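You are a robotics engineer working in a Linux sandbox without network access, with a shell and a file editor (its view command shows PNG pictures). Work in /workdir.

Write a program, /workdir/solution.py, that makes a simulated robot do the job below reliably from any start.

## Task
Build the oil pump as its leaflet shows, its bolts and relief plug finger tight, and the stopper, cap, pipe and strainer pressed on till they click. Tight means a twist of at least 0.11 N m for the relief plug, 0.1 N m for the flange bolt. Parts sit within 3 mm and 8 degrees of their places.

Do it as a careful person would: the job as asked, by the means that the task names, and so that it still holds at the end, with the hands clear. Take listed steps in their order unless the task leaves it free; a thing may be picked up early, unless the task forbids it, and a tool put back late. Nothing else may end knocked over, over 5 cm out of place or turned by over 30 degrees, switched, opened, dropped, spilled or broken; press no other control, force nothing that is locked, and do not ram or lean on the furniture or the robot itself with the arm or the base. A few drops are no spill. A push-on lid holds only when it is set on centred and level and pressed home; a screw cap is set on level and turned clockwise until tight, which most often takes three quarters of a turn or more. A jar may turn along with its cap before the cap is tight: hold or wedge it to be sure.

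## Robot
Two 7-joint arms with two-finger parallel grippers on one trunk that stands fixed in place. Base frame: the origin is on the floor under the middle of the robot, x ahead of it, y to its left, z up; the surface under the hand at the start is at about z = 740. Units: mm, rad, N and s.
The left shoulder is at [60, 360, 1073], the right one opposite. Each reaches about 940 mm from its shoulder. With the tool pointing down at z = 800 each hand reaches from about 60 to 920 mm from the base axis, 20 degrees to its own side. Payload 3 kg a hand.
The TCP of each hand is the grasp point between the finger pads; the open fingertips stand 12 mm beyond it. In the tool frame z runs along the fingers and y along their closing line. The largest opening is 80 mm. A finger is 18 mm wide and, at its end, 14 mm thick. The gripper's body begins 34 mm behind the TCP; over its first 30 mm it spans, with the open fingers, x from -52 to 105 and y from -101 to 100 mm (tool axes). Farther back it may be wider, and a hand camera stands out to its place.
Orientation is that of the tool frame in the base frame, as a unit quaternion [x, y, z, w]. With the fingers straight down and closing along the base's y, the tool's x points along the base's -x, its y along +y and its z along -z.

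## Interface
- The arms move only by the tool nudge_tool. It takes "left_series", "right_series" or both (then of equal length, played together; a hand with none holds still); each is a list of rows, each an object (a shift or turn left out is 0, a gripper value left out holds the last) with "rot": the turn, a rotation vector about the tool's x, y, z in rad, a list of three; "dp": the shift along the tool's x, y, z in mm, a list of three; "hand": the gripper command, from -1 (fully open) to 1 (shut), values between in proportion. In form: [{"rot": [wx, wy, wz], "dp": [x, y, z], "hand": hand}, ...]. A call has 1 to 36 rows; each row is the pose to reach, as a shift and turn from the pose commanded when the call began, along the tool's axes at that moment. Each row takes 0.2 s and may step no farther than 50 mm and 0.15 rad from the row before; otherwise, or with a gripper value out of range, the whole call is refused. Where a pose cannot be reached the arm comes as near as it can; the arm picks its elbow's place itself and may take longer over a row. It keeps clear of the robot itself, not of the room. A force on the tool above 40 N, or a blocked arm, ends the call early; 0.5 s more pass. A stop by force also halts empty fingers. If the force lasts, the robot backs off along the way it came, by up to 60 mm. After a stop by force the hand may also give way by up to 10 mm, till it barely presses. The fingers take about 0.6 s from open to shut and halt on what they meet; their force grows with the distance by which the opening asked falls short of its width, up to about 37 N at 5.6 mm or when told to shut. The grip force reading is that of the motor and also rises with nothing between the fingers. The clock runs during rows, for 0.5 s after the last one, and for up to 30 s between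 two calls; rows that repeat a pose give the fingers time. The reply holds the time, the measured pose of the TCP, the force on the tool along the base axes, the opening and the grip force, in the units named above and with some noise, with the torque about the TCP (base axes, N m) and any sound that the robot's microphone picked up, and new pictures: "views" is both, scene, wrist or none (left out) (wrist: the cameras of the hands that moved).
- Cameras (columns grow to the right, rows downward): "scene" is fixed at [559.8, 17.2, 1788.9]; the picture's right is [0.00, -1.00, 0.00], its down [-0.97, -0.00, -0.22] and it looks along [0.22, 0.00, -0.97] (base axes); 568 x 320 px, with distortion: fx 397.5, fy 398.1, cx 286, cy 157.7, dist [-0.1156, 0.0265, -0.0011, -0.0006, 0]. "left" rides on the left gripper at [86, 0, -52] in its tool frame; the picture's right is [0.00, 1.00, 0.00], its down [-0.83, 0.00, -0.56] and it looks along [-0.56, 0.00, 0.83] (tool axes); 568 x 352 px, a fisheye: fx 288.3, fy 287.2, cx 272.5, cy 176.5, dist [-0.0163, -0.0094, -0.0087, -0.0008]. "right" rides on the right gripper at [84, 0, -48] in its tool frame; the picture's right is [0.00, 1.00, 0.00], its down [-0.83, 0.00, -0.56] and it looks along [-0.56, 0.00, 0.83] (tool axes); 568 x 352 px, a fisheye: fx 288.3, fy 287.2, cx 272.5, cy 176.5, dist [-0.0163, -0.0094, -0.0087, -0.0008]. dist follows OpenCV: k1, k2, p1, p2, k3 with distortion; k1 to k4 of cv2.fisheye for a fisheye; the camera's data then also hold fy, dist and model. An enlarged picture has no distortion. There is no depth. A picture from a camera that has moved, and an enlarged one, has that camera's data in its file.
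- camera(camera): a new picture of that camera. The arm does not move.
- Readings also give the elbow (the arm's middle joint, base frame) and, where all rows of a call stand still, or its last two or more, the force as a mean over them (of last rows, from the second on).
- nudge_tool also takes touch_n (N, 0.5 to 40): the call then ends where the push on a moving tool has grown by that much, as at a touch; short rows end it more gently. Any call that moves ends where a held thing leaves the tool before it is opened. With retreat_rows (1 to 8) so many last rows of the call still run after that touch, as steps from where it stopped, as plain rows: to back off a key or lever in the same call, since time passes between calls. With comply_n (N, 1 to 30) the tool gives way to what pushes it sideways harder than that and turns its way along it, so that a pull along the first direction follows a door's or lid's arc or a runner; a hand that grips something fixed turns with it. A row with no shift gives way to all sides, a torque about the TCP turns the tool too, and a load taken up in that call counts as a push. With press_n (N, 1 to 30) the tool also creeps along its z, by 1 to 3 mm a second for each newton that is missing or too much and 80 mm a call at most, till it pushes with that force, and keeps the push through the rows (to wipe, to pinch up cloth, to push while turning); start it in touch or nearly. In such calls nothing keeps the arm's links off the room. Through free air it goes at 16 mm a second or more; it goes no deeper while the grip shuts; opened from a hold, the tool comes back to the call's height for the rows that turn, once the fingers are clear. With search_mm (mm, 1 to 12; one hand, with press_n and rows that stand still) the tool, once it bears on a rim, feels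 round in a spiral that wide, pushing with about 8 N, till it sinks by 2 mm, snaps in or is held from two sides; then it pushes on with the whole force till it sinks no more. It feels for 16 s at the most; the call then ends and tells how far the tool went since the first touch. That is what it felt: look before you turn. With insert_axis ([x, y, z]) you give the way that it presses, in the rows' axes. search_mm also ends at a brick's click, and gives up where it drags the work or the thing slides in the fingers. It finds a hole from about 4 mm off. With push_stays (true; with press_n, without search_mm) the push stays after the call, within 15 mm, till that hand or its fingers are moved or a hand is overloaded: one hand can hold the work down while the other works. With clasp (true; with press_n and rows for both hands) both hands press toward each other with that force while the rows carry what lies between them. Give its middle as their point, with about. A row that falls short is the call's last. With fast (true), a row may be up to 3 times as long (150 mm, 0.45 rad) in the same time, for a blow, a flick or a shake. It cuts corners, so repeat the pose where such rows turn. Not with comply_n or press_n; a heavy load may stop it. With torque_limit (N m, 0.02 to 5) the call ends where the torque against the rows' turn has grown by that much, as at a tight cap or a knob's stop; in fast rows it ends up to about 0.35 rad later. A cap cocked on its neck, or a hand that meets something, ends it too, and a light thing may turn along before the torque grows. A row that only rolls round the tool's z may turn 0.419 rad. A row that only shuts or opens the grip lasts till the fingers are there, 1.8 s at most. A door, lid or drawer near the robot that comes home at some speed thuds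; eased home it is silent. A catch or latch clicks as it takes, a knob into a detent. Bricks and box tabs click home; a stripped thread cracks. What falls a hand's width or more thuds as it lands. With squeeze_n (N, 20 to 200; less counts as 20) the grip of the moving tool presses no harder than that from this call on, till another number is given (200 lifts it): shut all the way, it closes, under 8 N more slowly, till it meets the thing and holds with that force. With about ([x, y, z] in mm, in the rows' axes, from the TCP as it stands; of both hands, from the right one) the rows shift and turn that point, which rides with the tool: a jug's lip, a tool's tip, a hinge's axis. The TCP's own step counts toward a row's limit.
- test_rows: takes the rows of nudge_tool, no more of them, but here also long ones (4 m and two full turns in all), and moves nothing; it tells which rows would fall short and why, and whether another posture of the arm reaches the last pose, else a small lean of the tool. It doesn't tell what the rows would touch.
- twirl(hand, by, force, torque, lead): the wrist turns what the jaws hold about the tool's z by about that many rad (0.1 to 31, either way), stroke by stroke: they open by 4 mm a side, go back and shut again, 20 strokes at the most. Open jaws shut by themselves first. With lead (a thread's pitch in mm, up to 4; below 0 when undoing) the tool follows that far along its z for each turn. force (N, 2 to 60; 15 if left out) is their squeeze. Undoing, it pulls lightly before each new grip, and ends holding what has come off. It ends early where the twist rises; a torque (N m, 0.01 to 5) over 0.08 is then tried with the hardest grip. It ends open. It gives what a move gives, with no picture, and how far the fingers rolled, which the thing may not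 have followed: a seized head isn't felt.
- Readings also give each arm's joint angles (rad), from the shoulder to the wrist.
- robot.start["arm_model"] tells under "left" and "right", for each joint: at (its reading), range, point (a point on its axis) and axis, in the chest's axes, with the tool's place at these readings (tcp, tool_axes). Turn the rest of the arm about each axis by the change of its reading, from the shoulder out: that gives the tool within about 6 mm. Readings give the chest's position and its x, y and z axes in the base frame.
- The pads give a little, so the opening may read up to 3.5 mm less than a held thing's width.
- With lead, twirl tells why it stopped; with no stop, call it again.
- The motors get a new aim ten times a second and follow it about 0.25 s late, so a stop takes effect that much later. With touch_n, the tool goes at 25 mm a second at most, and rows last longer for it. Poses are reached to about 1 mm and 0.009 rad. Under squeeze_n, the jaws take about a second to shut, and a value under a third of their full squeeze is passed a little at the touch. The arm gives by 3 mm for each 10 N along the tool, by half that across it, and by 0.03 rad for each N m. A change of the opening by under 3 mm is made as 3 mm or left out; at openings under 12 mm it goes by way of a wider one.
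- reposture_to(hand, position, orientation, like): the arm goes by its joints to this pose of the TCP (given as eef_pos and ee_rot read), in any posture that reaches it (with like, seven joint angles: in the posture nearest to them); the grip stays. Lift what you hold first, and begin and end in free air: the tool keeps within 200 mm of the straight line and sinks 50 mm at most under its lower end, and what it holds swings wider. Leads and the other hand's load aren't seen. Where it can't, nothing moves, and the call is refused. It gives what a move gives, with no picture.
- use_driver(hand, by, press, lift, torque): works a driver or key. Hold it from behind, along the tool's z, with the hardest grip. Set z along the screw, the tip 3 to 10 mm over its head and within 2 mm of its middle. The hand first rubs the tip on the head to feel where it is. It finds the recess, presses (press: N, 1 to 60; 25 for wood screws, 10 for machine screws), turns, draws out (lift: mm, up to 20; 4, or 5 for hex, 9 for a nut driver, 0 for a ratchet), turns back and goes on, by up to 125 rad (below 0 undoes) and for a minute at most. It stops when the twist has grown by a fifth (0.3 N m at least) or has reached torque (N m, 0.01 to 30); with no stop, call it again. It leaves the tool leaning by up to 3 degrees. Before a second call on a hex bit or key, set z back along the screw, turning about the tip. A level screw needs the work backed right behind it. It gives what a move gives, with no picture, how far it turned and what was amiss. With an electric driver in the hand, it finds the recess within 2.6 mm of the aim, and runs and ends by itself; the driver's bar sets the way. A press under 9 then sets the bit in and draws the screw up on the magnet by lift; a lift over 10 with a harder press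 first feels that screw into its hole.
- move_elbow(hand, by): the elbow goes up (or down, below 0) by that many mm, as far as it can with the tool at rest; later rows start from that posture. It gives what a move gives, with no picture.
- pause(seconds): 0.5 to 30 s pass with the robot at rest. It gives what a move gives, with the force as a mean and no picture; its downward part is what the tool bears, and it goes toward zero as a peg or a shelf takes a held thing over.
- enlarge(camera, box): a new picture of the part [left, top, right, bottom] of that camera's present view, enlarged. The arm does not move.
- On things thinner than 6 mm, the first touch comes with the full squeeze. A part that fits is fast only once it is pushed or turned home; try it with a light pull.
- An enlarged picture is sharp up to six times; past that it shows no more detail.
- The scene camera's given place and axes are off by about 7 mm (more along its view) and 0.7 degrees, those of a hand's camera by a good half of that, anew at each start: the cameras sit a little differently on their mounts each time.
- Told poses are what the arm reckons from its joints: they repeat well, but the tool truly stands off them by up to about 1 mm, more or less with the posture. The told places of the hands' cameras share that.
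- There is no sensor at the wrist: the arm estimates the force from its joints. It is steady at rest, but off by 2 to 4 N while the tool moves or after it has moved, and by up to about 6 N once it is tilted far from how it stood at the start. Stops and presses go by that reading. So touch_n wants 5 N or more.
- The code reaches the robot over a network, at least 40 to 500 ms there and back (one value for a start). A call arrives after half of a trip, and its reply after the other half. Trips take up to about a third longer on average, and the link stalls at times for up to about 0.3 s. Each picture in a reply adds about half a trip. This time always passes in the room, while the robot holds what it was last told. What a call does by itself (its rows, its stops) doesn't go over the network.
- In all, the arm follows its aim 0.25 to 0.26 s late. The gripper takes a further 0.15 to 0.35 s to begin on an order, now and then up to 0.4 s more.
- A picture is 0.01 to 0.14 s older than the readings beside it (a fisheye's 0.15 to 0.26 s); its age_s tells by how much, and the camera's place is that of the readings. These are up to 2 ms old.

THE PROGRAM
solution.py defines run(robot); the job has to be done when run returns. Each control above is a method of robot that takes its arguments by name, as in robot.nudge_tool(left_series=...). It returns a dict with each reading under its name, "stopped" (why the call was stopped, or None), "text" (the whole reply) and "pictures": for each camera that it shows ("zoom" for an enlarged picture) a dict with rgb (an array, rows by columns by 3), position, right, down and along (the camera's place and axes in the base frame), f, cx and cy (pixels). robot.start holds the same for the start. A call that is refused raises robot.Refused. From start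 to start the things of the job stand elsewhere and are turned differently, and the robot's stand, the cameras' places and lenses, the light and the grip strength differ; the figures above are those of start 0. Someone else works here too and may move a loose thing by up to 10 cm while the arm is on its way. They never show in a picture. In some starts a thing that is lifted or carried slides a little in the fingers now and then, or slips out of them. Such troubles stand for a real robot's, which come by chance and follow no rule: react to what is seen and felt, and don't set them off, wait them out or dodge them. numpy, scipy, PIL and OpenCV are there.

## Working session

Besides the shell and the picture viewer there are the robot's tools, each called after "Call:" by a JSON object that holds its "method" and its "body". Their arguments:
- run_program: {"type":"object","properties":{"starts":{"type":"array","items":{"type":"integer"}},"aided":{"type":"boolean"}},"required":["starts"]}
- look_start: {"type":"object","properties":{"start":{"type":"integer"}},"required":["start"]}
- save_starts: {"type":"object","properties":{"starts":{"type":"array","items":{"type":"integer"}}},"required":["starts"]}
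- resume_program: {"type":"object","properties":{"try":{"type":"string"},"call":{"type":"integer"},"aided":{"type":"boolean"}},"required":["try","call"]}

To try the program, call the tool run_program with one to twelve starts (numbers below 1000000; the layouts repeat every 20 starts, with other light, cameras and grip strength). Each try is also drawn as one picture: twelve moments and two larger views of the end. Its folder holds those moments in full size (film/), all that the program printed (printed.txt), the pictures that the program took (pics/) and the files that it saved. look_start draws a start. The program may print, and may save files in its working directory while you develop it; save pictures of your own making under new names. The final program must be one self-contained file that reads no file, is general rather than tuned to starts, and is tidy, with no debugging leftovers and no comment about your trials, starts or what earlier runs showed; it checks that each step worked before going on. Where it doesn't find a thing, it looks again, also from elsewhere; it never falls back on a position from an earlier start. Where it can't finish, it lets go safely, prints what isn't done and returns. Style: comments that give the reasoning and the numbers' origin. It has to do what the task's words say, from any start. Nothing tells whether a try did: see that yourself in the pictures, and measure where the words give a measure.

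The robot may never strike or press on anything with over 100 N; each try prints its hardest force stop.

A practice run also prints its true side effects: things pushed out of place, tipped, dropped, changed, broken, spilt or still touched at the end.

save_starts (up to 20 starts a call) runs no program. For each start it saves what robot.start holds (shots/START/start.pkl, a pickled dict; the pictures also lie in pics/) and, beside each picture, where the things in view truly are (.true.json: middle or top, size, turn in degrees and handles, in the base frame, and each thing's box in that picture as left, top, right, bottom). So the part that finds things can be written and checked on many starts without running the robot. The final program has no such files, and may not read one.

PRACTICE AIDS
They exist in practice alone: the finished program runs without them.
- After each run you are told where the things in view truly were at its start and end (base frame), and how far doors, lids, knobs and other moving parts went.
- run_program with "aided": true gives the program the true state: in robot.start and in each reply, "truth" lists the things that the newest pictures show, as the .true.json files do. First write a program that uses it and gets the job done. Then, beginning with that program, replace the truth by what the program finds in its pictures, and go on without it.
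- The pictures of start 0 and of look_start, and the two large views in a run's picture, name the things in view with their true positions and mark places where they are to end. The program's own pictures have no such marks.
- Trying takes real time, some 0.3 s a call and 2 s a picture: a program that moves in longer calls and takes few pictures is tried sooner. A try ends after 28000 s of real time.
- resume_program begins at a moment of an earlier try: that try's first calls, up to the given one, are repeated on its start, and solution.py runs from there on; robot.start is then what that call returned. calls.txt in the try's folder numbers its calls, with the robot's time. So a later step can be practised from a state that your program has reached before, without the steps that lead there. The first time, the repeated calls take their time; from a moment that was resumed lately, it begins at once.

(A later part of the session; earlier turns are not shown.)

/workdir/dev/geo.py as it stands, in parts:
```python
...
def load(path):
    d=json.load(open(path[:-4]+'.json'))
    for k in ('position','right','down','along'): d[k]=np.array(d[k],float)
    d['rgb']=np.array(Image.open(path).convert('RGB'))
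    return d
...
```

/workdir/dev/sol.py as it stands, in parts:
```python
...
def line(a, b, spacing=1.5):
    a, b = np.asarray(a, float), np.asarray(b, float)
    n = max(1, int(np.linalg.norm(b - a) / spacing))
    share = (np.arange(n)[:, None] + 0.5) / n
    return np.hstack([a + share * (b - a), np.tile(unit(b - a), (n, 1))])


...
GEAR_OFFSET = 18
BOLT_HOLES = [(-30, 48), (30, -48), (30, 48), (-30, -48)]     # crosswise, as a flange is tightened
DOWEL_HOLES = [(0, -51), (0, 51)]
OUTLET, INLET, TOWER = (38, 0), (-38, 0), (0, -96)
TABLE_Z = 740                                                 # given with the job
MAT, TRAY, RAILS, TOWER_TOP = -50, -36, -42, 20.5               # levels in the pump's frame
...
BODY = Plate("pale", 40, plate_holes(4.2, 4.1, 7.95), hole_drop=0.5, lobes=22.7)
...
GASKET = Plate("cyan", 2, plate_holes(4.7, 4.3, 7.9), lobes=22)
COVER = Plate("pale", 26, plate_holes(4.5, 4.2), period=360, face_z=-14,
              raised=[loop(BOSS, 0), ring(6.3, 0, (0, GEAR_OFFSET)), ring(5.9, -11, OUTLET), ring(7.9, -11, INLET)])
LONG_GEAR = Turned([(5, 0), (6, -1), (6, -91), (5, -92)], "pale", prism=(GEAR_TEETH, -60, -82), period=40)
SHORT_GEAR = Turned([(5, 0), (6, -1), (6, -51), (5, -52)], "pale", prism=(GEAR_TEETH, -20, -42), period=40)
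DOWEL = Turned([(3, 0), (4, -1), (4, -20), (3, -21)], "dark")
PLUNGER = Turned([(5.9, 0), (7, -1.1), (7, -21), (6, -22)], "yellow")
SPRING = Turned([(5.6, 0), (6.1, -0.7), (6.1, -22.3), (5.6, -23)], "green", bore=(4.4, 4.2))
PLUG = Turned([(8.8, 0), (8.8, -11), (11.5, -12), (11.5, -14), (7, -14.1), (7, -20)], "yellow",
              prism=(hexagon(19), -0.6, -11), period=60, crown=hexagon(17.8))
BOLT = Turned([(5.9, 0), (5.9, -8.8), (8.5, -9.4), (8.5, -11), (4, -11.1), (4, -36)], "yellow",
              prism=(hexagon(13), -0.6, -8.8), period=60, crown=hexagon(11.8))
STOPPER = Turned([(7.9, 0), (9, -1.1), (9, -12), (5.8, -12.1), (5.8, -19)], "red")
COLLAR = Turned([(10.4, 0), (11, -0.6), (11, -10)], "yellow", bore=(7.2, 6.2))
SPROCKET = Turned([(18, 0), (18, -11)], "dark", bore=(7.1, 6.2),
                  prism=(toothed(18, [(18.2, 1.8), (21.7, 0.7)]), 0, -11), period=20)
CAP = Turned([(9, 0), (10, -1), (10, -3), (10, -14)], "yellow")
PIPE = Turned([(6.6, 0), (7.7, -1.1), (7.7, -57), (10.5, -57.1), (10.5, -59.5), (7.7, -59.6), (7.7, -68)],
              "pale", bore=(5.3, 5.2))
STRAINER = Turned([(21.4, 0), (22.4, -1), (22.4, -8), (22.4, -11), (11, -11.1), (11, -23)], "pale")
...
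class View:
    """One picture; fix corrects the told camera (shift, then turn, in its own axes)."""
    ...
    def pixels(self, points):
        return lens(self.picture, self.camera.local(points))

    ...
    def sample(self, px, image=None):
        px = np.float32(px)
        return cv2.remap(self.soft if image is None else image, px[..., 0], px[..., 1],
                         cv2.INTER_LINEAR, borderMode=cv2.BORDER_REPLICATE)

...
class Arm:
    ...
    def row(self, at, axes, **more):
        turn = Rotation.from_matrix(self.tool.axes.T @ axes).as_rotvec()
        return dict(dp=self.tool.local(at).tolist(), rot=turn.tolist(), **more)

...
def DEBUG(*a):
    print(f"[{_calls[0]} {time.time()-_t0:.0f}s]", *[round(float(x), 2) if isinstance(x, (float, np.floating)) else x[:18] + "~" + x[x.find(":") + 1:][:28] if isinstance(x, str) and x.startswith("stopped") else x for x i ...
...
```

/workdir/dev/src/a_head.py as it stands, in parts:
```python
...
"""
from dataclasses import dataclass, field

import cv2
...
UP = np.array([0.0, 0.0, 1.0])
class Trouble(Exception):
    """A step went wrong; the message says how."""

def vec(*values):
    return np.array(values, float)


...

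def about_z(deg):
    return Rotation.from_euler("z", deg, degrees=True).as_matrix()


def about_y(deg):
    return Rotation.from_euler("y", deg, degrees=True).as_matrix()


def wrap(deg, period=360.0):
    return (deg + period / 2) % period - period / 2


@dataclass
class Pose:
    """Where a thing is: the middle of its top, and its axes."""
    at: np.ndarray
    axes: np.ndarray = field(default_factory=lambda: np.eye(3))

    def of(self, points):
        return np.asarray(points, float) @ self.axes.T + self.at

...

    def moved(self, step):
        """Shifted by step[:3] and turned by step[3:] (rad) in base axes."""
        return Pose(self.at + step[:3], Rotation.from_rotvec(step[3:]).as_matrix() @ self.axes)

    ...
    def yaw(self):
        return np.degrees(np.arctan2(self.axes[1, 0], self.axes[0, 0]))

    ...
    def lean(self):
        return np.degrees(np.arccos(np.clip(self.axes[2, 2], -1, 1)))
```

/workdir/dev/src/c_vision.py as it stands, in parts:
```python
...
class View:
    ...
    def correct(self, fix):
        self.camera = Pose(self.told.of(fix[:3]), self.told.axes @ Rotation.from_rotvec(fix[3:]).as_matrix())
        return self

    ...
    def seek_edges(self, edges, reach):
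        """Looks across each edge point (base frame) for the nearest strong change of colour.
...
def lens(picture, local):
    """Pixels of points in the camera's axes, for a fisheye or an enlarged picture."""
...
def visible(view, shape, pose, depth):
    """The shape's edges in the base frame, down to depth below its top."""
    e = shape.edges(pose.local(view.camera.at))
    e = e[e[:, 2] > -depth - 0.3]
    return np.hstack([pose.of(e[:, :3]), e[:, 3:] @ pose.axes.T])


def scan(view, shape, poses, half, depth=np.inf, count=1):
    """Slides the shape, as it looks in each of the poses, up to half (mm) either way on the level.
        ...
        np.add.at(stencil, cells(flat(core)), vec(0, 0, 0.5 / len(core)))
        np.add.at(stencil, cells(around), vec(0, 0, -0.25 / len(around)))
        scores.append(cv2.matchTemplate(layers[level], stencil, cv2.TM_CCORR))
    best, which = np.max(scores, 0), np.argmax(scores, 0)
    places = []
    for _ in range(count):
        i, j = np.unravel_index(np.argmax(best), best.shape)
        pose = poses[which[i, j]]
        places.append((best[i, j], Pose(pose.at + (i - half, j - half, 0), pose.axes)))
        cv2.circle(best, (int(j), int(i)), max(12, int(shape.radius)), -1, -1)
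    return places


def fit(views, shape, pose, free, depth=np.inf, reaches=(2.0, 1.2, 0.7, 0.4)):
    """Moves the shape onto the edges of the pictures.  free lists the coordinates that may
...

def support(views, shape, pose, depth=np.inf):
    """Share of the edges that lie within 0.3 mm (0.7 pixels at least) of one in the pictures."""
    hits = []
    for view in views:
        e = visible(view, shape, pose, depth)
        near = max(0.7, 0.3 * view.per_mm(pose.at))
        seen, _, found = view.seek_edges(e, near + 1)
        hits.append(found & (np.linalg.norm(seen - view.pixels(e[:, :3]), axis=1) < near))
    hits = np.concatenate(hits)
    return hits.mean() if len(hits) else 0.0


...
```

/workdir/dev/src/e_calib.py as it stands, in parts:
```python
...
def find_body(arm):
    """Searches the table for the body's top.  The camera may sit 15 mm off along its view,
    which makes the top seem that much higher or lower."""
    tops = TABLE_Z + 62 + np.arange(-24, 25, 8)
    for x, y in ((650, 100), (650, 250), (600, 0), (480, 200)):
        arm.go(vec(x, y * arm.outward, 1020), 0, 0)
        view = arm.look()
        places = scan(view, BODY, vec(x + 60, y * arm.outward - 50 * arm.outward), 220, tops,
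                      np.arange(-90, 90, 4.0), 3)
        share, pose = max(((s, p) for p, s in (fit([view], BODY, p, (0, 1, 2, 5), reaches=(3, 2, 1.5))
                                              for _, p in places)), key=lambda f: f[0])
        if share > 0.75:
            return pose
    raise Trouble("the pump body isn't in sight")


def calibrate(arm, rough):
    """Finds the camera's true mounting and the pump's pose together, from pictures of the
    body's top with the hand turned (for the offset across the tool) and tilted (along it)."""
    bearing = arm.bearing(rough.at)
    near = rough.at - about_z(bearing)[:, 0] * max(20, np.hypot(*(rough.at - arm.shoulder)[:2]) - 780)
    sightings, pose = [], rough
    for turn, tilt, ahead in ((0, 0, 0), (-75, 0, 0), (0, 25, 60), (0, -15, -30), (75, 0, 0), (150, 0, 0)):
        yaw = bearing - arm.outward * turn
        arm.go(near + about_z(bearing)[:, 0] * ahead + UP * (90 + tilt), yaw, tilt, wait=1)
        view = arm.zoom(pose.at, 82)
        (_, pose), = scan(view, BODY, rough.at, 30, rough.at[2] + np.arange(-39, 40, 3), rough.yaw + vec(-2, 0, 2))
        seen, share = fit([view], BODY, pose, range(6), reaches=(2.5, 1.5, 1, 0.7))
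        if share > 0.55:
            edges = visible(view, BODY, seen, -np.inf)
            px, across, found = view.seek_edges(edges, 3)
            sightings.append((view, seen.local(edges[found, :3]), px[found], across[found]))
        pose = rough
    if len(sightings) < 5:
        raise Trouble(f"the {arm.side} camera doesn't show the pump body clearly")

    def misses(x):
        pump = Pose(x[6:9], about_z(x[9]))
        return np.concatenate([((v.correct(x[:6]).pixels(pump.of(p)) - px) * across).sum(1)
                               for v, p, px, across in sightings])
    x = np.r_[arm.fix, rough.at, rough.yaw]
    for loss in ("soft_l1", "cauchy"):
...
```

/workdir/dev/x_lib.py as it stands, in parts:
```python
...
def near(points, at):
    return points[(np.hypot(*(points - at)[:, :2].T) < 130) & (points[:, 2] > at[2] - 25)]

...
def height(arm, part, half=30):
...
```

```bash
cd /workdir; python3 dev/pics.py 019_start37 2 1.4 26 56 >/dev/null; python3 - <<'E'
import pickle,numpy as np
from PIL import Image
D=pickle.load(open('runs/019_start37/data.pkl','rb'))
ims=[np.asarray(D[t]['pics'][0]['rgb'],np.uint8) for t in ('L0','R0','L1','L2')]
W=np.vstack([np.hstack(ims[:2]),np.hstack(ims[2:])])
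Image.fromarray(W).resize((int(W.shape[1]*1.4),int(W.shape[0]*1.4)),Image.LANCZOS).save('m0.png')
E
```

```text
(no output)
```

View /workdir/m0.png

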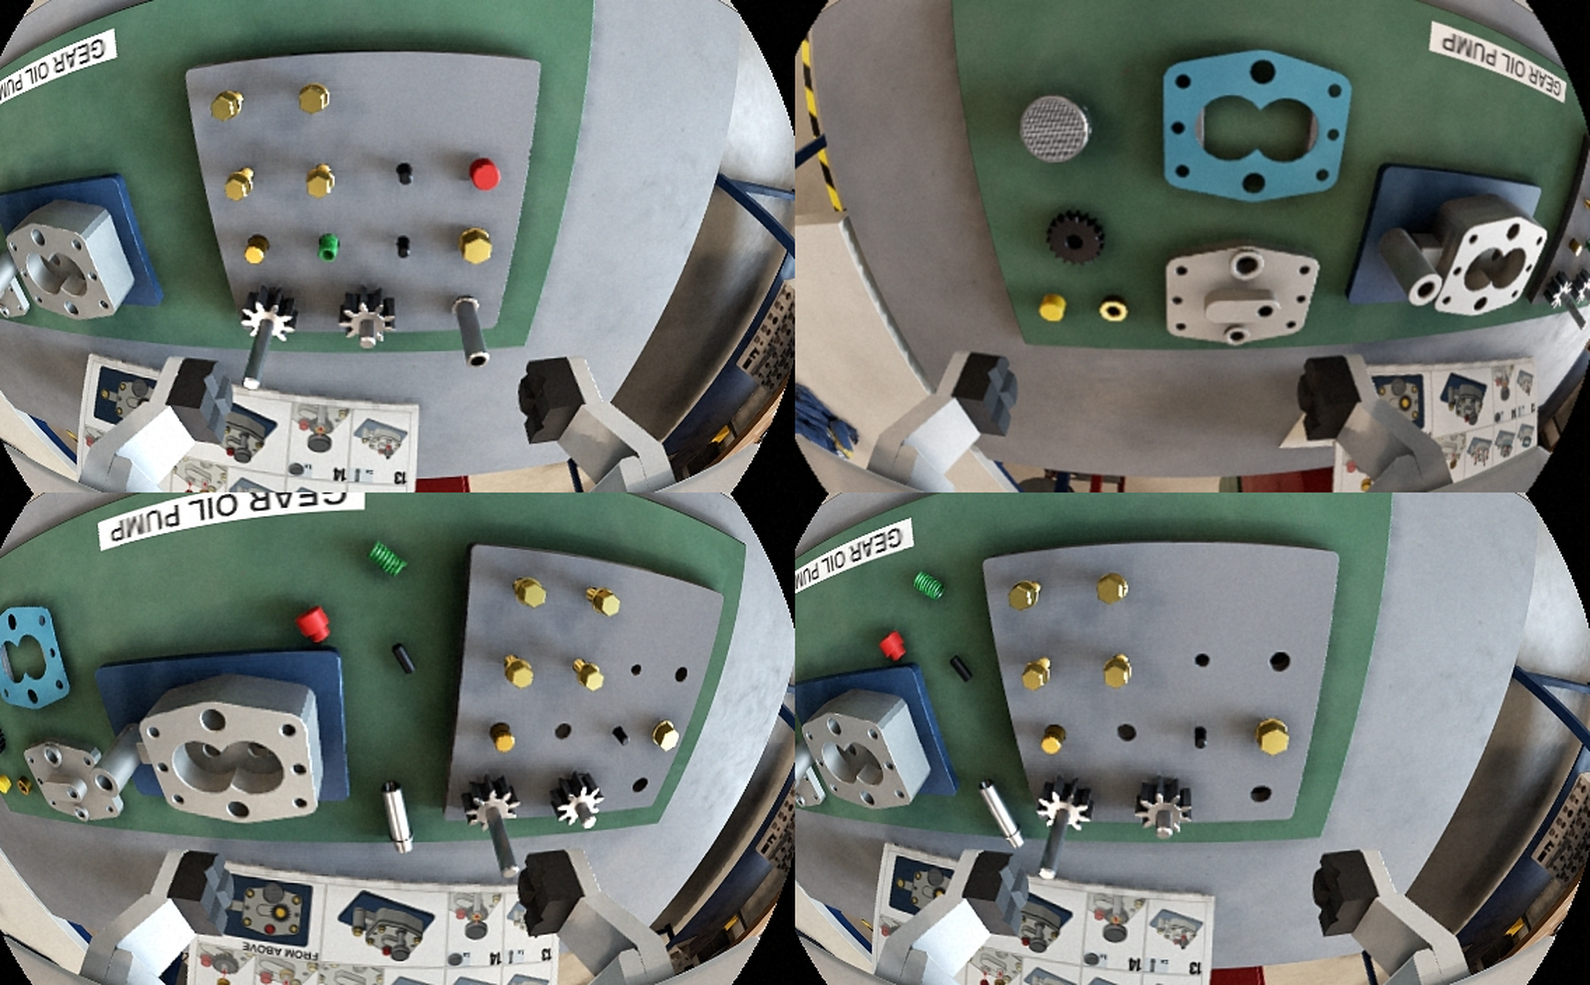

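```bash
cd /workdir
ls shots | wc -l; python3 - <<'E'
import sys,pickle,numpy as np,cv2,glob
sys.path.insert(0,'dev')
from sol import *
from PIL import Image
D=pickle.load(open('runs/019_start37/data.pkl','rb'))
outs=[]
for tag,z,y0 in (('L1',-40,-140),('R0',-40,-300),('L0',-36,100)):
    d=D[tag]; v=View(d['pics'][0],d['fix']); p=d['pump']
    x,y=np.meshgrid(np.arange(200,-220,-.8),np.arange(y0+380,y0,-.8),indexing='ij')
    im=np.uint8(v.sample(v.pixels(np.stack([p[0]+x,p[1]+y,0*x+p[2]+z],-1)),v.rgb)).copy()
    for g in range(-200,201,50):
        r=int((200-g)/.8); cv2.line(im,(0,r),(im.shape[1],r),(255,0,255),1); cv2.putText(im,str(g),(2,r-2),0,.4,(255,255,0))
    for g in range(-300,500,50):
        c=int((y0+380-g)/.8); cv2.line(im,(c,0),(c,im.shape[0]),(255,0,255),1); cv2.putText(im,str(g),(c+2,12),0,.4,(255,255,0))
    outs.append(im)
Image.fromarray(np.hstack(outs)).save('m0.png')
fs=sorted(glob.glob('shots/*/pics/000_scene.png'),key=lambda f:int(f.split('/')[1]))[:20]
print(len(fs))
ims=[np.asarray(Image.open(f).convert('RGB'))[0:190,90:470] for f in fs]
if len(ims)==20: Image.fromarray(np.vstack([np.hstack(ims[i:i+4]) for i in range(0,20,4)])).save('m1.png')
E
```

```text
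20
20
```

View /workdir/m0.png

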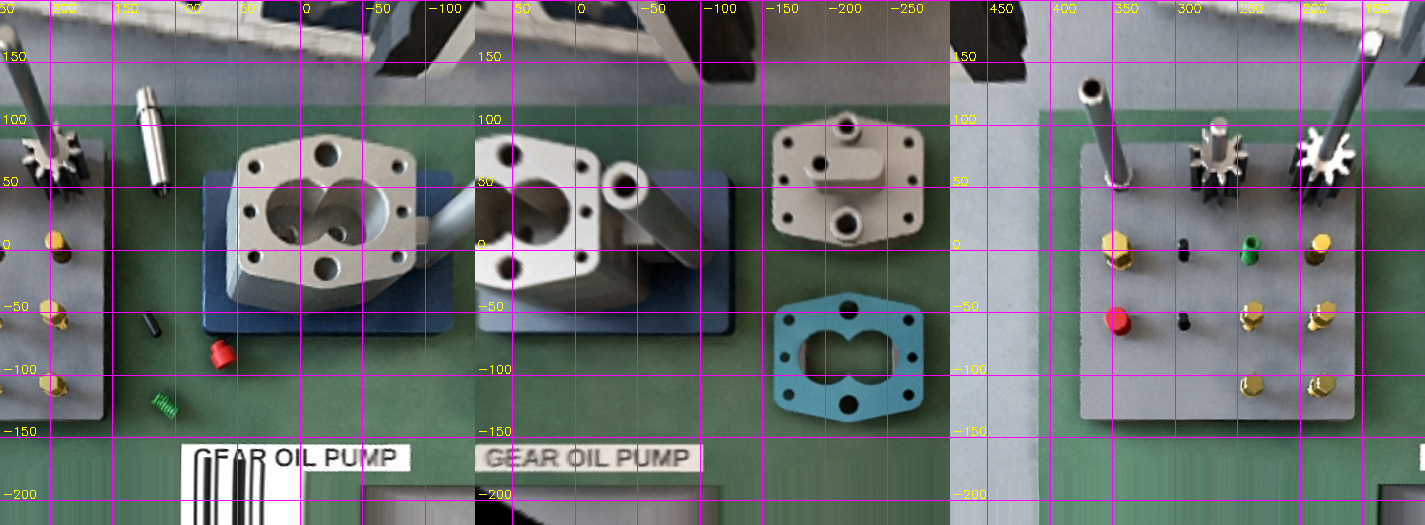

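View /workdir/m1.png

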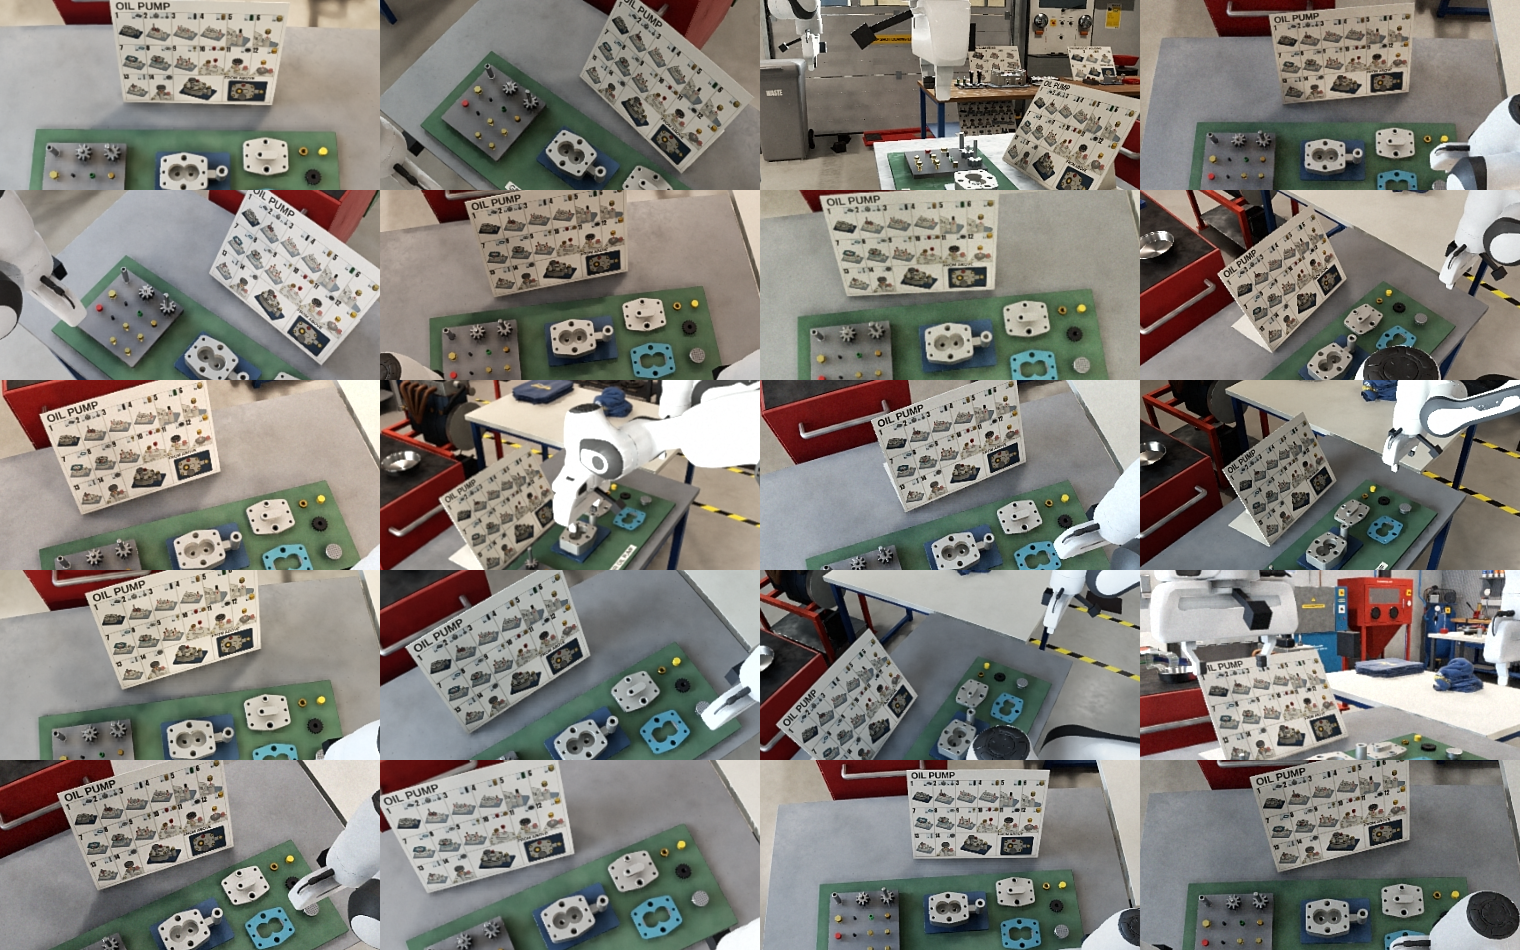

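```bash
cd /workdir; cat > dev/src/d_arm.py <<'E'
# ------------------------------------------------------------------ arms

def attitude(yaw, tilt):
    """Tool axes: fingers down, the camera looking towards yaw, then the fingertips swung
    that way by tilt.  The pads stay vertical, so upright parts can be held at any tilt."""
    return about_z(yaw) @ about_y(-tilt) @ np.diag([-1.0, 1, -1])


def finger_drop(tilt):
    """How far the lowest corner of a finger (12 beyond the TCP, 18 wide) lies under the TCP."""
    return 12 * np.cos(np.radians(tilt)) + 9 * abs(np.sin(np.radians(tilt)))


def grip_order(gap):
    return {} if gap is None else dict(hand=float(np.clip(1 - gap / 40, -1, 1)))


class Arm:
    def __init__(self, robot, side):
        self.robot, self.side = robot, side
        self.outward = 1 if side == "left" else -1
        model = robot.start["arm_model"][side]
        shoulder, elbow, wrist, last = np.array(model["point"])[[1, 3, 5, 6]]
        self.shoulder = shoulder + robot.start["chest position"]
        self.stretch = np.linalg.norm(elbow - shoulder) + np.linalg.norm(wrist - elbow)
        self.wrist_aside = np.linalg.norm(np.cross(wrist - last, model["axis"][6]))
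        self.wrist_back = abs((wrist - model["tcp"]) @ model["axis"][6])
        self.clicked = False
        self.read(robot.start)
        self.wide = robot.start["pictures"][side]
        told = View(self.wide, np.zeros(6)).told
        self.mount = Pose(told.at, told.axes).seen_from(self.tool)
        self.fix, self.settled = np.zeros(6), True
        self.pump = None        # the pump's pose as this arm's camera and joints measure it

    def read(self, reply):
        def get(name):
            return np.array(reply[f"{self.side}_{name}"], float)
        axes = Rotation.from_quat(get("ee_rot")).as_matrix()
        self.tool, self.gap, self.force = Pose(get("eef_pos"), axes), float(get("finger_gap")), get("wrist_force")
        # The last joint tells which way round the hand has come to its yaw.
        rough = self.bearing(self.at) + self.outward * np.degrees(get("joint angles")[6])
        self.yaw = rough + wrap(np.degrees(np.arctan2(-axes[0, 1], axes[1, 1])) - rough)
        self.tilt = np.degrees(np.arctan2(axes[:, 2] @ heading(self.yaw), -axes[2, 2]))
        self.clicked |= bool(re.search("heard.*(snap|click)", reply.get("text", "")))
        self.reply = reply  # DEBUG
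        return reply

    @property
    def at(self):
        return self.tool.at.copy()

    def bearing(self, point):
        return np.degrees(np.arctan2(*(point - self.shoulder)[1::-1]))

    def spare_reach(self, at, yaw, tilt):
        """How far the arm is from being stretched; negative where the wrist can't turn so far."""
        if not -105 < self.outward * (self.bearing(at) - yaw) < 190:      # the last joint's range, less 15 degrees
            return -1.0
        along = attitude(yaw, tilt)[:, 2]
        v = at - self.wrist_back * along - self.shoulder
        return self.stretch - np.hypot(np.linalg.norm(np.cross(v, along)) - self.wrist_aside, v @ along)

    def send(self, rows, **options):
        self.settled = False
        return self.read(self.robot.nudge_tool(**{f"{self.side}_series": rows}, **options))

    def turn_to(self, yaw, tilt):
        return Rotation.from_matrix(self.tool.axes.T @ attitude(yaw, tilt)).as_rotvec()

    def follow(self, stations, gap=None, step=40, **options):
        """Moves through stations (x, y, z, yaw, tilt) at step mm a row.  Gives why it was stopped, or None."""
        path = [np.r_[self.at, self.yaw, self.tilt]]
        for station in stations:
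            way = station - path[-1]
            count = int(max(np.linalg.norm(way[:3]) / step, np.hypot(*way[3:]) / 8.2)) + 1     # 0.15 rad a row
            path += list(np.linspace(path[-1], station, count + 1)[1:])
        # Twenty rows to a call keep its turn under half a circle, where a rotation vector is unambiguous.
        for chunk in np.array_split(path[1:], (len(path) + 18) // 20):
            rows = [dict(dp=self.tool.local(p[:3]).tolist(), rot=self.turn_to(*p[3:]).tolist(), **grip_order(gap))
                    for p in chunk]
            first = np.array(rows[0]["rot"])        # longer than planned if the tool stands askew
            lead_in = np.linspace(0, 1, int(np.linalg.norm(first) / 0.149) + 2)[1:-1]
            reply = self.send([dict(rot=(share * first).tolist()) for share in lead_in] + rows, **options)
            if reply["stopped"] or "out of reach" in reply["text"]:
                break
        return reply["stopped"]

    def move(self, at, yaw=None, tilt=None, **options):
        return self.follow([np.r_[at, self.yaw if yaw is None else yaw, self.tilt if tilt is None else tilt]],
                           **options)

    def go(self, at, yaw=None, tilt=None, **options):
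        """A straight move through free air that has to arrive."""
        for _ in range(2):
            stopped = self.move(at, yaw, tilt, **options)
            if not stopped and np.linalg.norm(self.at - at) < 6:
                return
        raise Trouble(f"the {self.side} hand didn't get to {np.round(at)}: {stopped or 'out of reach'}")

    def shift(self, way, count=1, **options):
        """Shifts the tool's aim, whatever load holds the tool itself off it."""
        return self.send([dict(dp=(share * way @ self.tool.axes).tolist())
                          for share in np.linspace(0, 1, count + 1)[1:]], **options)["stopped"]

    def roll(self, yaw, sink=0.0, **options):
        """Rolls about the tool's own axis, at the 0.419 rad a row that this allows, and sinks along it."""
        turn = np.radians(self.yaw - yaw)
        return self.send([dict(rot=[0, 0, share * turn], dp=[0, 0, share * sink])
                          for share in np.linspace(0, 1, int(abs(turn) / 0.418) + 2)[1:]], **options)["stopped"]

    def trim(self, at, yaw, tilt, tolerance=0.45):
        """Small corrections until the tool stands within the tolerance.  Friction in the joints
        leaves it some 0.3 mm off its aim at random, so only part of each error is taken up."""
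        for attempt in range(4):
            miss, turn = at - self.at, self.turn_to(yaw, tilt)
            if np.hypot(*miss[:2]) < tolerance + 0.08 * attempt and abs(miss[2]) < 1 and np.linalg.norm(turn) < 0.01:
                return
            gain = 0.9 if np.linalg.norm(miss) > 1.5 else 0.6
            self.send([dict(dp=(gain * miss @ self.tool.axes).tolist(), rot=(0.6 * turn).tolist())])

    def grip(self, gap, **options):
        self.send([grip_order(gap)] * 2, **options)

    def push(self, force, down_to):
        """Presses straight down in small steps until there is a click, the force is reached or
        the TCP is down to that height.  The arm gives outward as well as upward (0.12 mm/N), which
        would cock a pin in its hole, so each step also draws back and takes up any side force."""
        start, idle, outward = self.at, self.force, heading(self.bearing(self.at))
        for _ in range(24):
            load = self.force - idle
            DEBUG("    push", self.at - start, load)
            if self.clicked or load[2] > force or self.at[2] < down_to:
                break
            side = 0.7 * (start - self.at + 0.15 * load) - 0.45 * outward
            if self.shift(vec(*side[:2], -1.8)):
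                break

    def settle(self):
        """The arm follows its aim 0.25 s late and a picture is up to 0.26 s older than its
        camera's told place, so the half second at the end of a move isn't enough."""
        if not self.settled:
            self.read(self.robot.pause(seconds=0.5))
        self.settled = True

    def look(self):
        self.settle()
        return View(self.robot.camera(camera=self.side)["pictures"][self.side], self.fix)

    def zoom(self, point, half):
        """An enlarged picture of what lies within half (mm) of point."""
        self.settle()
        local = self.tool.carry(self.mount).carry(Pose(np.zeros(3)).moved(self.fix)).local(point)
        size = np.array(self.wide["rgb"].shape[1::-1])
        reach = np.clip(self.wide["f"] * half / np.linalg.norm(local), 30, 170)
        middle = np.clip(lens(self.wide, local), reach, size - reach)
        box = [int(v) for v in (*(middle - reach), *(middle + reach))]
        return View(self.robot.enlarge(camera=self.side, box=box)["pictures"]["zoom"], self.fix)


E
sed -i 's/self.mount = Pose(told.at, told.axes).seen_from(self.tool)/self.mount = told.seen_from(self.tool)/' dev/src/d_arm.py
python3 - <<'E'
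import re
p='/workdir/dev/src/a_head.py'; s=open(p).read()
s=s.replace('from dataclasses import dataclass, field\n','import re\nfrom dataclasses import dataclass, field\nfrom functools import lru_cache\nfrom itertools import product\n')
s=s.replace('''def about_z(deg):
    return Rotation.from_euler("z", deg, degrees=True).as_matrix()


def about_y(deg):
    return Rotation.from_euler("y", deg, degrees=True).as_matrix()
''','''def about_z(deg):
    c, s = np.cos(np.radians(deg)), np.sin(np.radians(deg))
    return np.array([[c, -s, 0], [s, c, 0], [0, 0, 1]])


def about_y(deg):
    c, s = np.cos(np.radians(deg)), np.sin(np.radians(deg))
    return np.array([[c, 0, s], [0, 1, 0], [-s, 0, c]])


def heading(deg):
    return about_z(deg)[:, 0]


def apart(a, b):
    """The level distance between two points."""
    return np.hypot(*(a[:2] - b[:2]))
''')
s=s.replace('''    def moved(self, step):''','''    def carry(self, inner):
        """A pose given in this one's frame, in the outer frame."""
        return Pose(self.of(inner.at), self.axes @ inner.axes)

    def seen_from(self, frame):
        return Pose(frame.local(self.at), frame.axes.T @ self.axes)

    def shifted(self, way):
        return Pose(self.at + way, self.axes)

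    def moved(self, step):''')
s=s.replace('''        return np.degrees(np.arccos(np.clip(self.axes[2, 2], -1, 1)))
''','''        return np.degrees(np.arccos(np.clip(self.axes[2, 2], -1, 1)))

    @property
    def leans_to(self):
        return np.degrees(np.arctan2(self.axes[1, 2], self.axes[0, 2]))
''')
s=s.replace('''def vec(*values):''','''class Lost(Trouble):
    """A part isn't where it should be; it was last seen or held at near."""

    def __init__(self, message, near):
        super().__init__(message)
        self.near = near


def vec(*values):''')
open(p,'w').write(s)
p='/workdir/dev/src/c_vision.py'; s=open(p).read()
s=s.replace("self.camera = Pose(self.told.of(fix[:3]), self.told.axes @ Rotation.from_rotvec(fix[3:]).as_matrix())","self.camera = self.told.carry(Pose(np.zeros(3)).moved(fix))")
s=s.replace("Pose(pose.at + (i - half, j - half, 0), pose.axes)","pose.shifted((i - half, j - half, 0))")
open(p,'w').write(s.rstrip()+"\n\n\n")
p='/workdir/dev/src/e_calib.py'; s=open(p).read()
a=s.index('    tops = TABLE_Z'); b=s.index('        if share > 0.75')
s=s[:a]+'''    for x, y in ((650, 100), (650, 250), (600, 0), (480, 200)):
        arm.go(vec(x, y * arm.outward, 1020), 0, 0)
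        view = arm.look()
        guesses = [Pose(vec(x + 60, (y - 50) * arm.outward, TABLE_Z + 62 + dz), about_z(yaw))
                   for dz in range(-20, 21, 10) for yaw in range(-90, 90, 5)]
        share, pose = best(fit([view], BODY, p, (0, 1, 2, 5), reaches=(3, 2, 1.5))
                           for _, p in scan(view, BODY, guesses, 220, count=3))
        DEBUG("body", share, pose.at, pose.yaw)
'''+s[b:]
s=s.replace('''    near = rough.at - about_z(bearing)[:, 0] * max(20, np.hypot(*(rough.at - arm.shoulder)[:2]) - 780)
    sightings, pose = [], rough
''','''    near = rough.at - heading(bearing) * max(20, apart(rough.at, arm.shoulder) - 780)
    guesses = [Pose(rough.at + UP * dz, about_z(rough.yaw + turn)) for dz in range(-38, 39, 2) for turn in (-2, 0, 2)]
    sightings = []
''')
a=s.index('        arm.go(near + about_z'); b=s.index('    if len(sightings) < 5')
s=s[:a]+'''        arm.go(near + heading(bearing) * ahead + UP * (90 + tilt), yaw, tilt)
        view = arm.zoom(rough.at, 82)
        share, seen = fit([view], BODY, scan(view, BODY, guesses, 30)[0][1], range(6), reaches=(2.5, 1.5, 1, 0.7))
        if share > 0.55:
            edges = visible(view, BODY, seen, np.inf)
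            px, across, found = view.seek_edges(edges, 3)
            sightings.append((view, seen.local(edges[found, :3]), px[found], across[found]))
'''+s[b:]
open(p,'w').write(s.rstrip()+"\n\n\n")
p='/workdir/dev/src/c_vision.py'; s=open(p).read()
s=s.replace('''def support(views''','''def best(scored):
    """The entry with the highest first member."""
    return max(scored, key=lambda entry: entry[0])


def support(views''')
open(p,'w').write(s)
E
cat > dev/src/f_kit.py <<'E'
# ------------------------------------------------------------------ the kit

@dataclass(eq=False)
class Part:
    """Levels are those of the part's top, in the pump's frame."""
    name: str
    shape: object
    floor: float            # the level of what it stands in or on in the kit
    height: float           # how much of it shows there
    width: float            # between the pads
    bite: float             # how far the fingertips go below its top
    seat: tuple             # where its top belongs
    rest: float             # the level to which it goes in without force
    sure: float             # the level under which it is guided and may be let go
    joint: str = "loose"    # or "tight", "snap", "thread"
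    pitch: float = 0.0
    pose: Pose = None       # where it was last seen, in the base frame
    entered: bool = False

    @property
    def hidden(self):
        return self.shape in (PLUNGER, SPRING)

    def middle(self, pose):
        return pose.of((0, 0, -self.shape.length / 2))

    def depth(self, pose):
        """How far below its top its edges can be counted on to show."""
        return self.height if pose.lean < 30 else np.inf


def kit():
    """The parts in the leaflet's order.  The short gear goes before the long one, whose shaft would be in the way."""
    return [
        Part("short gear", SHORT_GEAR, TRAY, 42, 12, 17, (0, -GEAR_OFFSET, 20), 20, 26),
        Part("long gear", LONG_GEAR, TRAY, 82, 12, 22, (0, GEAR_OFFSET, 60), 60, 66),
        *[Part(f"dowel {k}", DOWEL, TRAY, 15, 8, 8, (*hole, 11.5), 15, 20.5, "tight")
          for k, hole in enumerate(DOWEL_HOLES, 1)],
        Part("relief plunger", PLUNGER, TRAY, 16, 14, 8, (*TOWER, -10), 31, 38.5),
        Part("relief spring", SPRING, TRAY, 17, 12, 8, (*TOWER, 13), 31, 39.5),
        Part("relief plug", PLUG, TRAY, 14, 19, 9.5, (*TOWER, 34.5), 40.5, 41.5, "thread", 1.5),
        Part("gasket", GASKET, RAILS, 2, 38, 5, (0, 0, 2.2), 7, 8.5),
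        Part("cover", COVER, MAT, 26, 60, 11, (0, 0, 28), 28, 31),
        *[Part(f"flange bolt {k}", BOLT, TRAY, 25, 13, 7.5, (*hole, 25), 32.7, 40, "thread", 1.25)
          for k, hole in enumerate(BOLT_HOLES, 1)],
        Part("stopper", STOPPER, TRAY, 12, 18, 9, (*OUTLET, 32), 33, 35.5, "snap"),
        Part("collar", COLLAR, MAT, 10, 22, 8, (0, GEAR_OFFSET, 38.5), 38.5, 55),
        Part("sprocket", SPROCKET, MAT, 11, 43, 9, (0, GEAR_OFFSET, 49.4), 49.4, 56),
        Part("cap", CAP, MAT, 14, 20, 11, (0, GEAR_OFFSET, 64.2), 65.2, 70, "snap"),
        Part("pipe", PIPE, TRAY, 61, 15.4, 20, (*INLET, 78.2), 79.1, 82, "snap"),
        Part("strainer", STRAINER, MAT, 23, 45, 11, (*INLET, 90.7), 91.6, 95, "snap"),
    ]


# ------------------------------------------------------------------ room to move

@lru_cache(maxsize=None)
def hand_points(gap):
    """A lattice that fills the hand at this opening, in tool axes."""
    g = gap / 2
    boxes = [
        ((-9, g, -8), (9, g + 14, 12)),                 # finger
        ((-10.5, g + 4, -20), (10.5, g + 21, -8)),      # its crank
        ((-10.5, g + 10, -34), (10.5, g + 26, -20)),
        ((-18, 0, -70), (18, 101, -34)),                # body
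        ((-52, 0, -80), (-18, 18, -44)),                # box on its back
        ((62, 0, -70), (115, 17, -34)),                 # camera
        ((-55, 0, -190), (55, 55, -100)),               # wrist
    ]
    spacings = (4, 5, 5, 7, 7, 7, 18)                   # no obstacle is thinner than a dowel
    half = np.vstack([list(product(*(np.linspace(a, b, int(np.ceil((b - a) / spacing)) + 1) for a, b in zip(*box))))
                      for box, spacing in zip(boxes, spacings)])
    return np.vstack([half, half * (1, -1, 1)])


def block(x, y, z):
    return np.array(list(product(x, y, [z])), float)


class Relief:
    """The height of everything on the table, in cells of a mm.  Things are given as clouds of points."""

    def __init__(self, middle, floor, things):
        self.corner = np.round(middle[:2]) - (330, 600)
        heights = np.full((600, 1200), floor, np.float32)
        slices = [(level, p[p[:, 2] > level - 0.3, :2]) for p in things for level in np.unique(np.round(2 * p[:, 2])) / 2]
        for level, points in sorted(slices, key=lambda s: s[0]):
            if level > floor:
                cells = np.int32(np.round(points - self.corner))[:, ::-1]
                cv2.fillConvexPoly(heights, cv2.convexHull(np.ascontiguousarray(cells)), float(level))
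        self.widened = {0: heights}

    def under(self, points, margin=0):
        """The greatest height within margin of each point."""
        if margin not in self.widened:
            disc = cv2.getStructuringElement(cv2.MORPH_ELLIPSE, (2 * margin + 1,) * 2)
            self.widened[margin] = cv2.dilate(self.widened[0], disc)
        cells = np.clip(np.round(points[..., :2] - self.corner), 0, (599, 1199)).astype(int)
        return self.widened[margin][cells[..., 0], cells[..., 1]]

    def rise(self, points, margin):
        """By how much the points have to go up to be clear; negative if they are."""
        return np.max(self.under(points, margin) - points[..., 2])


def strain(arm, relief, at, yaw, tilt, gap):
    """How awkward a pose of the hand is, and how much higher it has to stay to touch nothing.
    The weights put room beside the hand first, then a clear view, spare reach and an upright tool."""
    spare = arm.spare_reach(at, yaw, tilt)
    if spare < 12:
        return np.inf, 0.0
    tool = Pose(at, attitude(yaw, tilt))
    hand = tool.of(hand_points(gap))
    shy = max(0.0, relief.rise(hand, 1) + 0.8)
    crowding = sum(np.clip(relief.rise(hand, margin) - shy, 0, 4) for margin in (3, 6, 10))
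    blind = relief.rise(tool.of(np.linspace((14, 0, 0), arm.mount.at, 25)), 3) > shy
    return 2.5 * crowding + 12 * blind - 0.4 * min(spare, 35) + 0.5 * abs(tilt) + 0.04 * abs(yaw - arm.bearing(at)), shy


E
```

```text
(no output)
```

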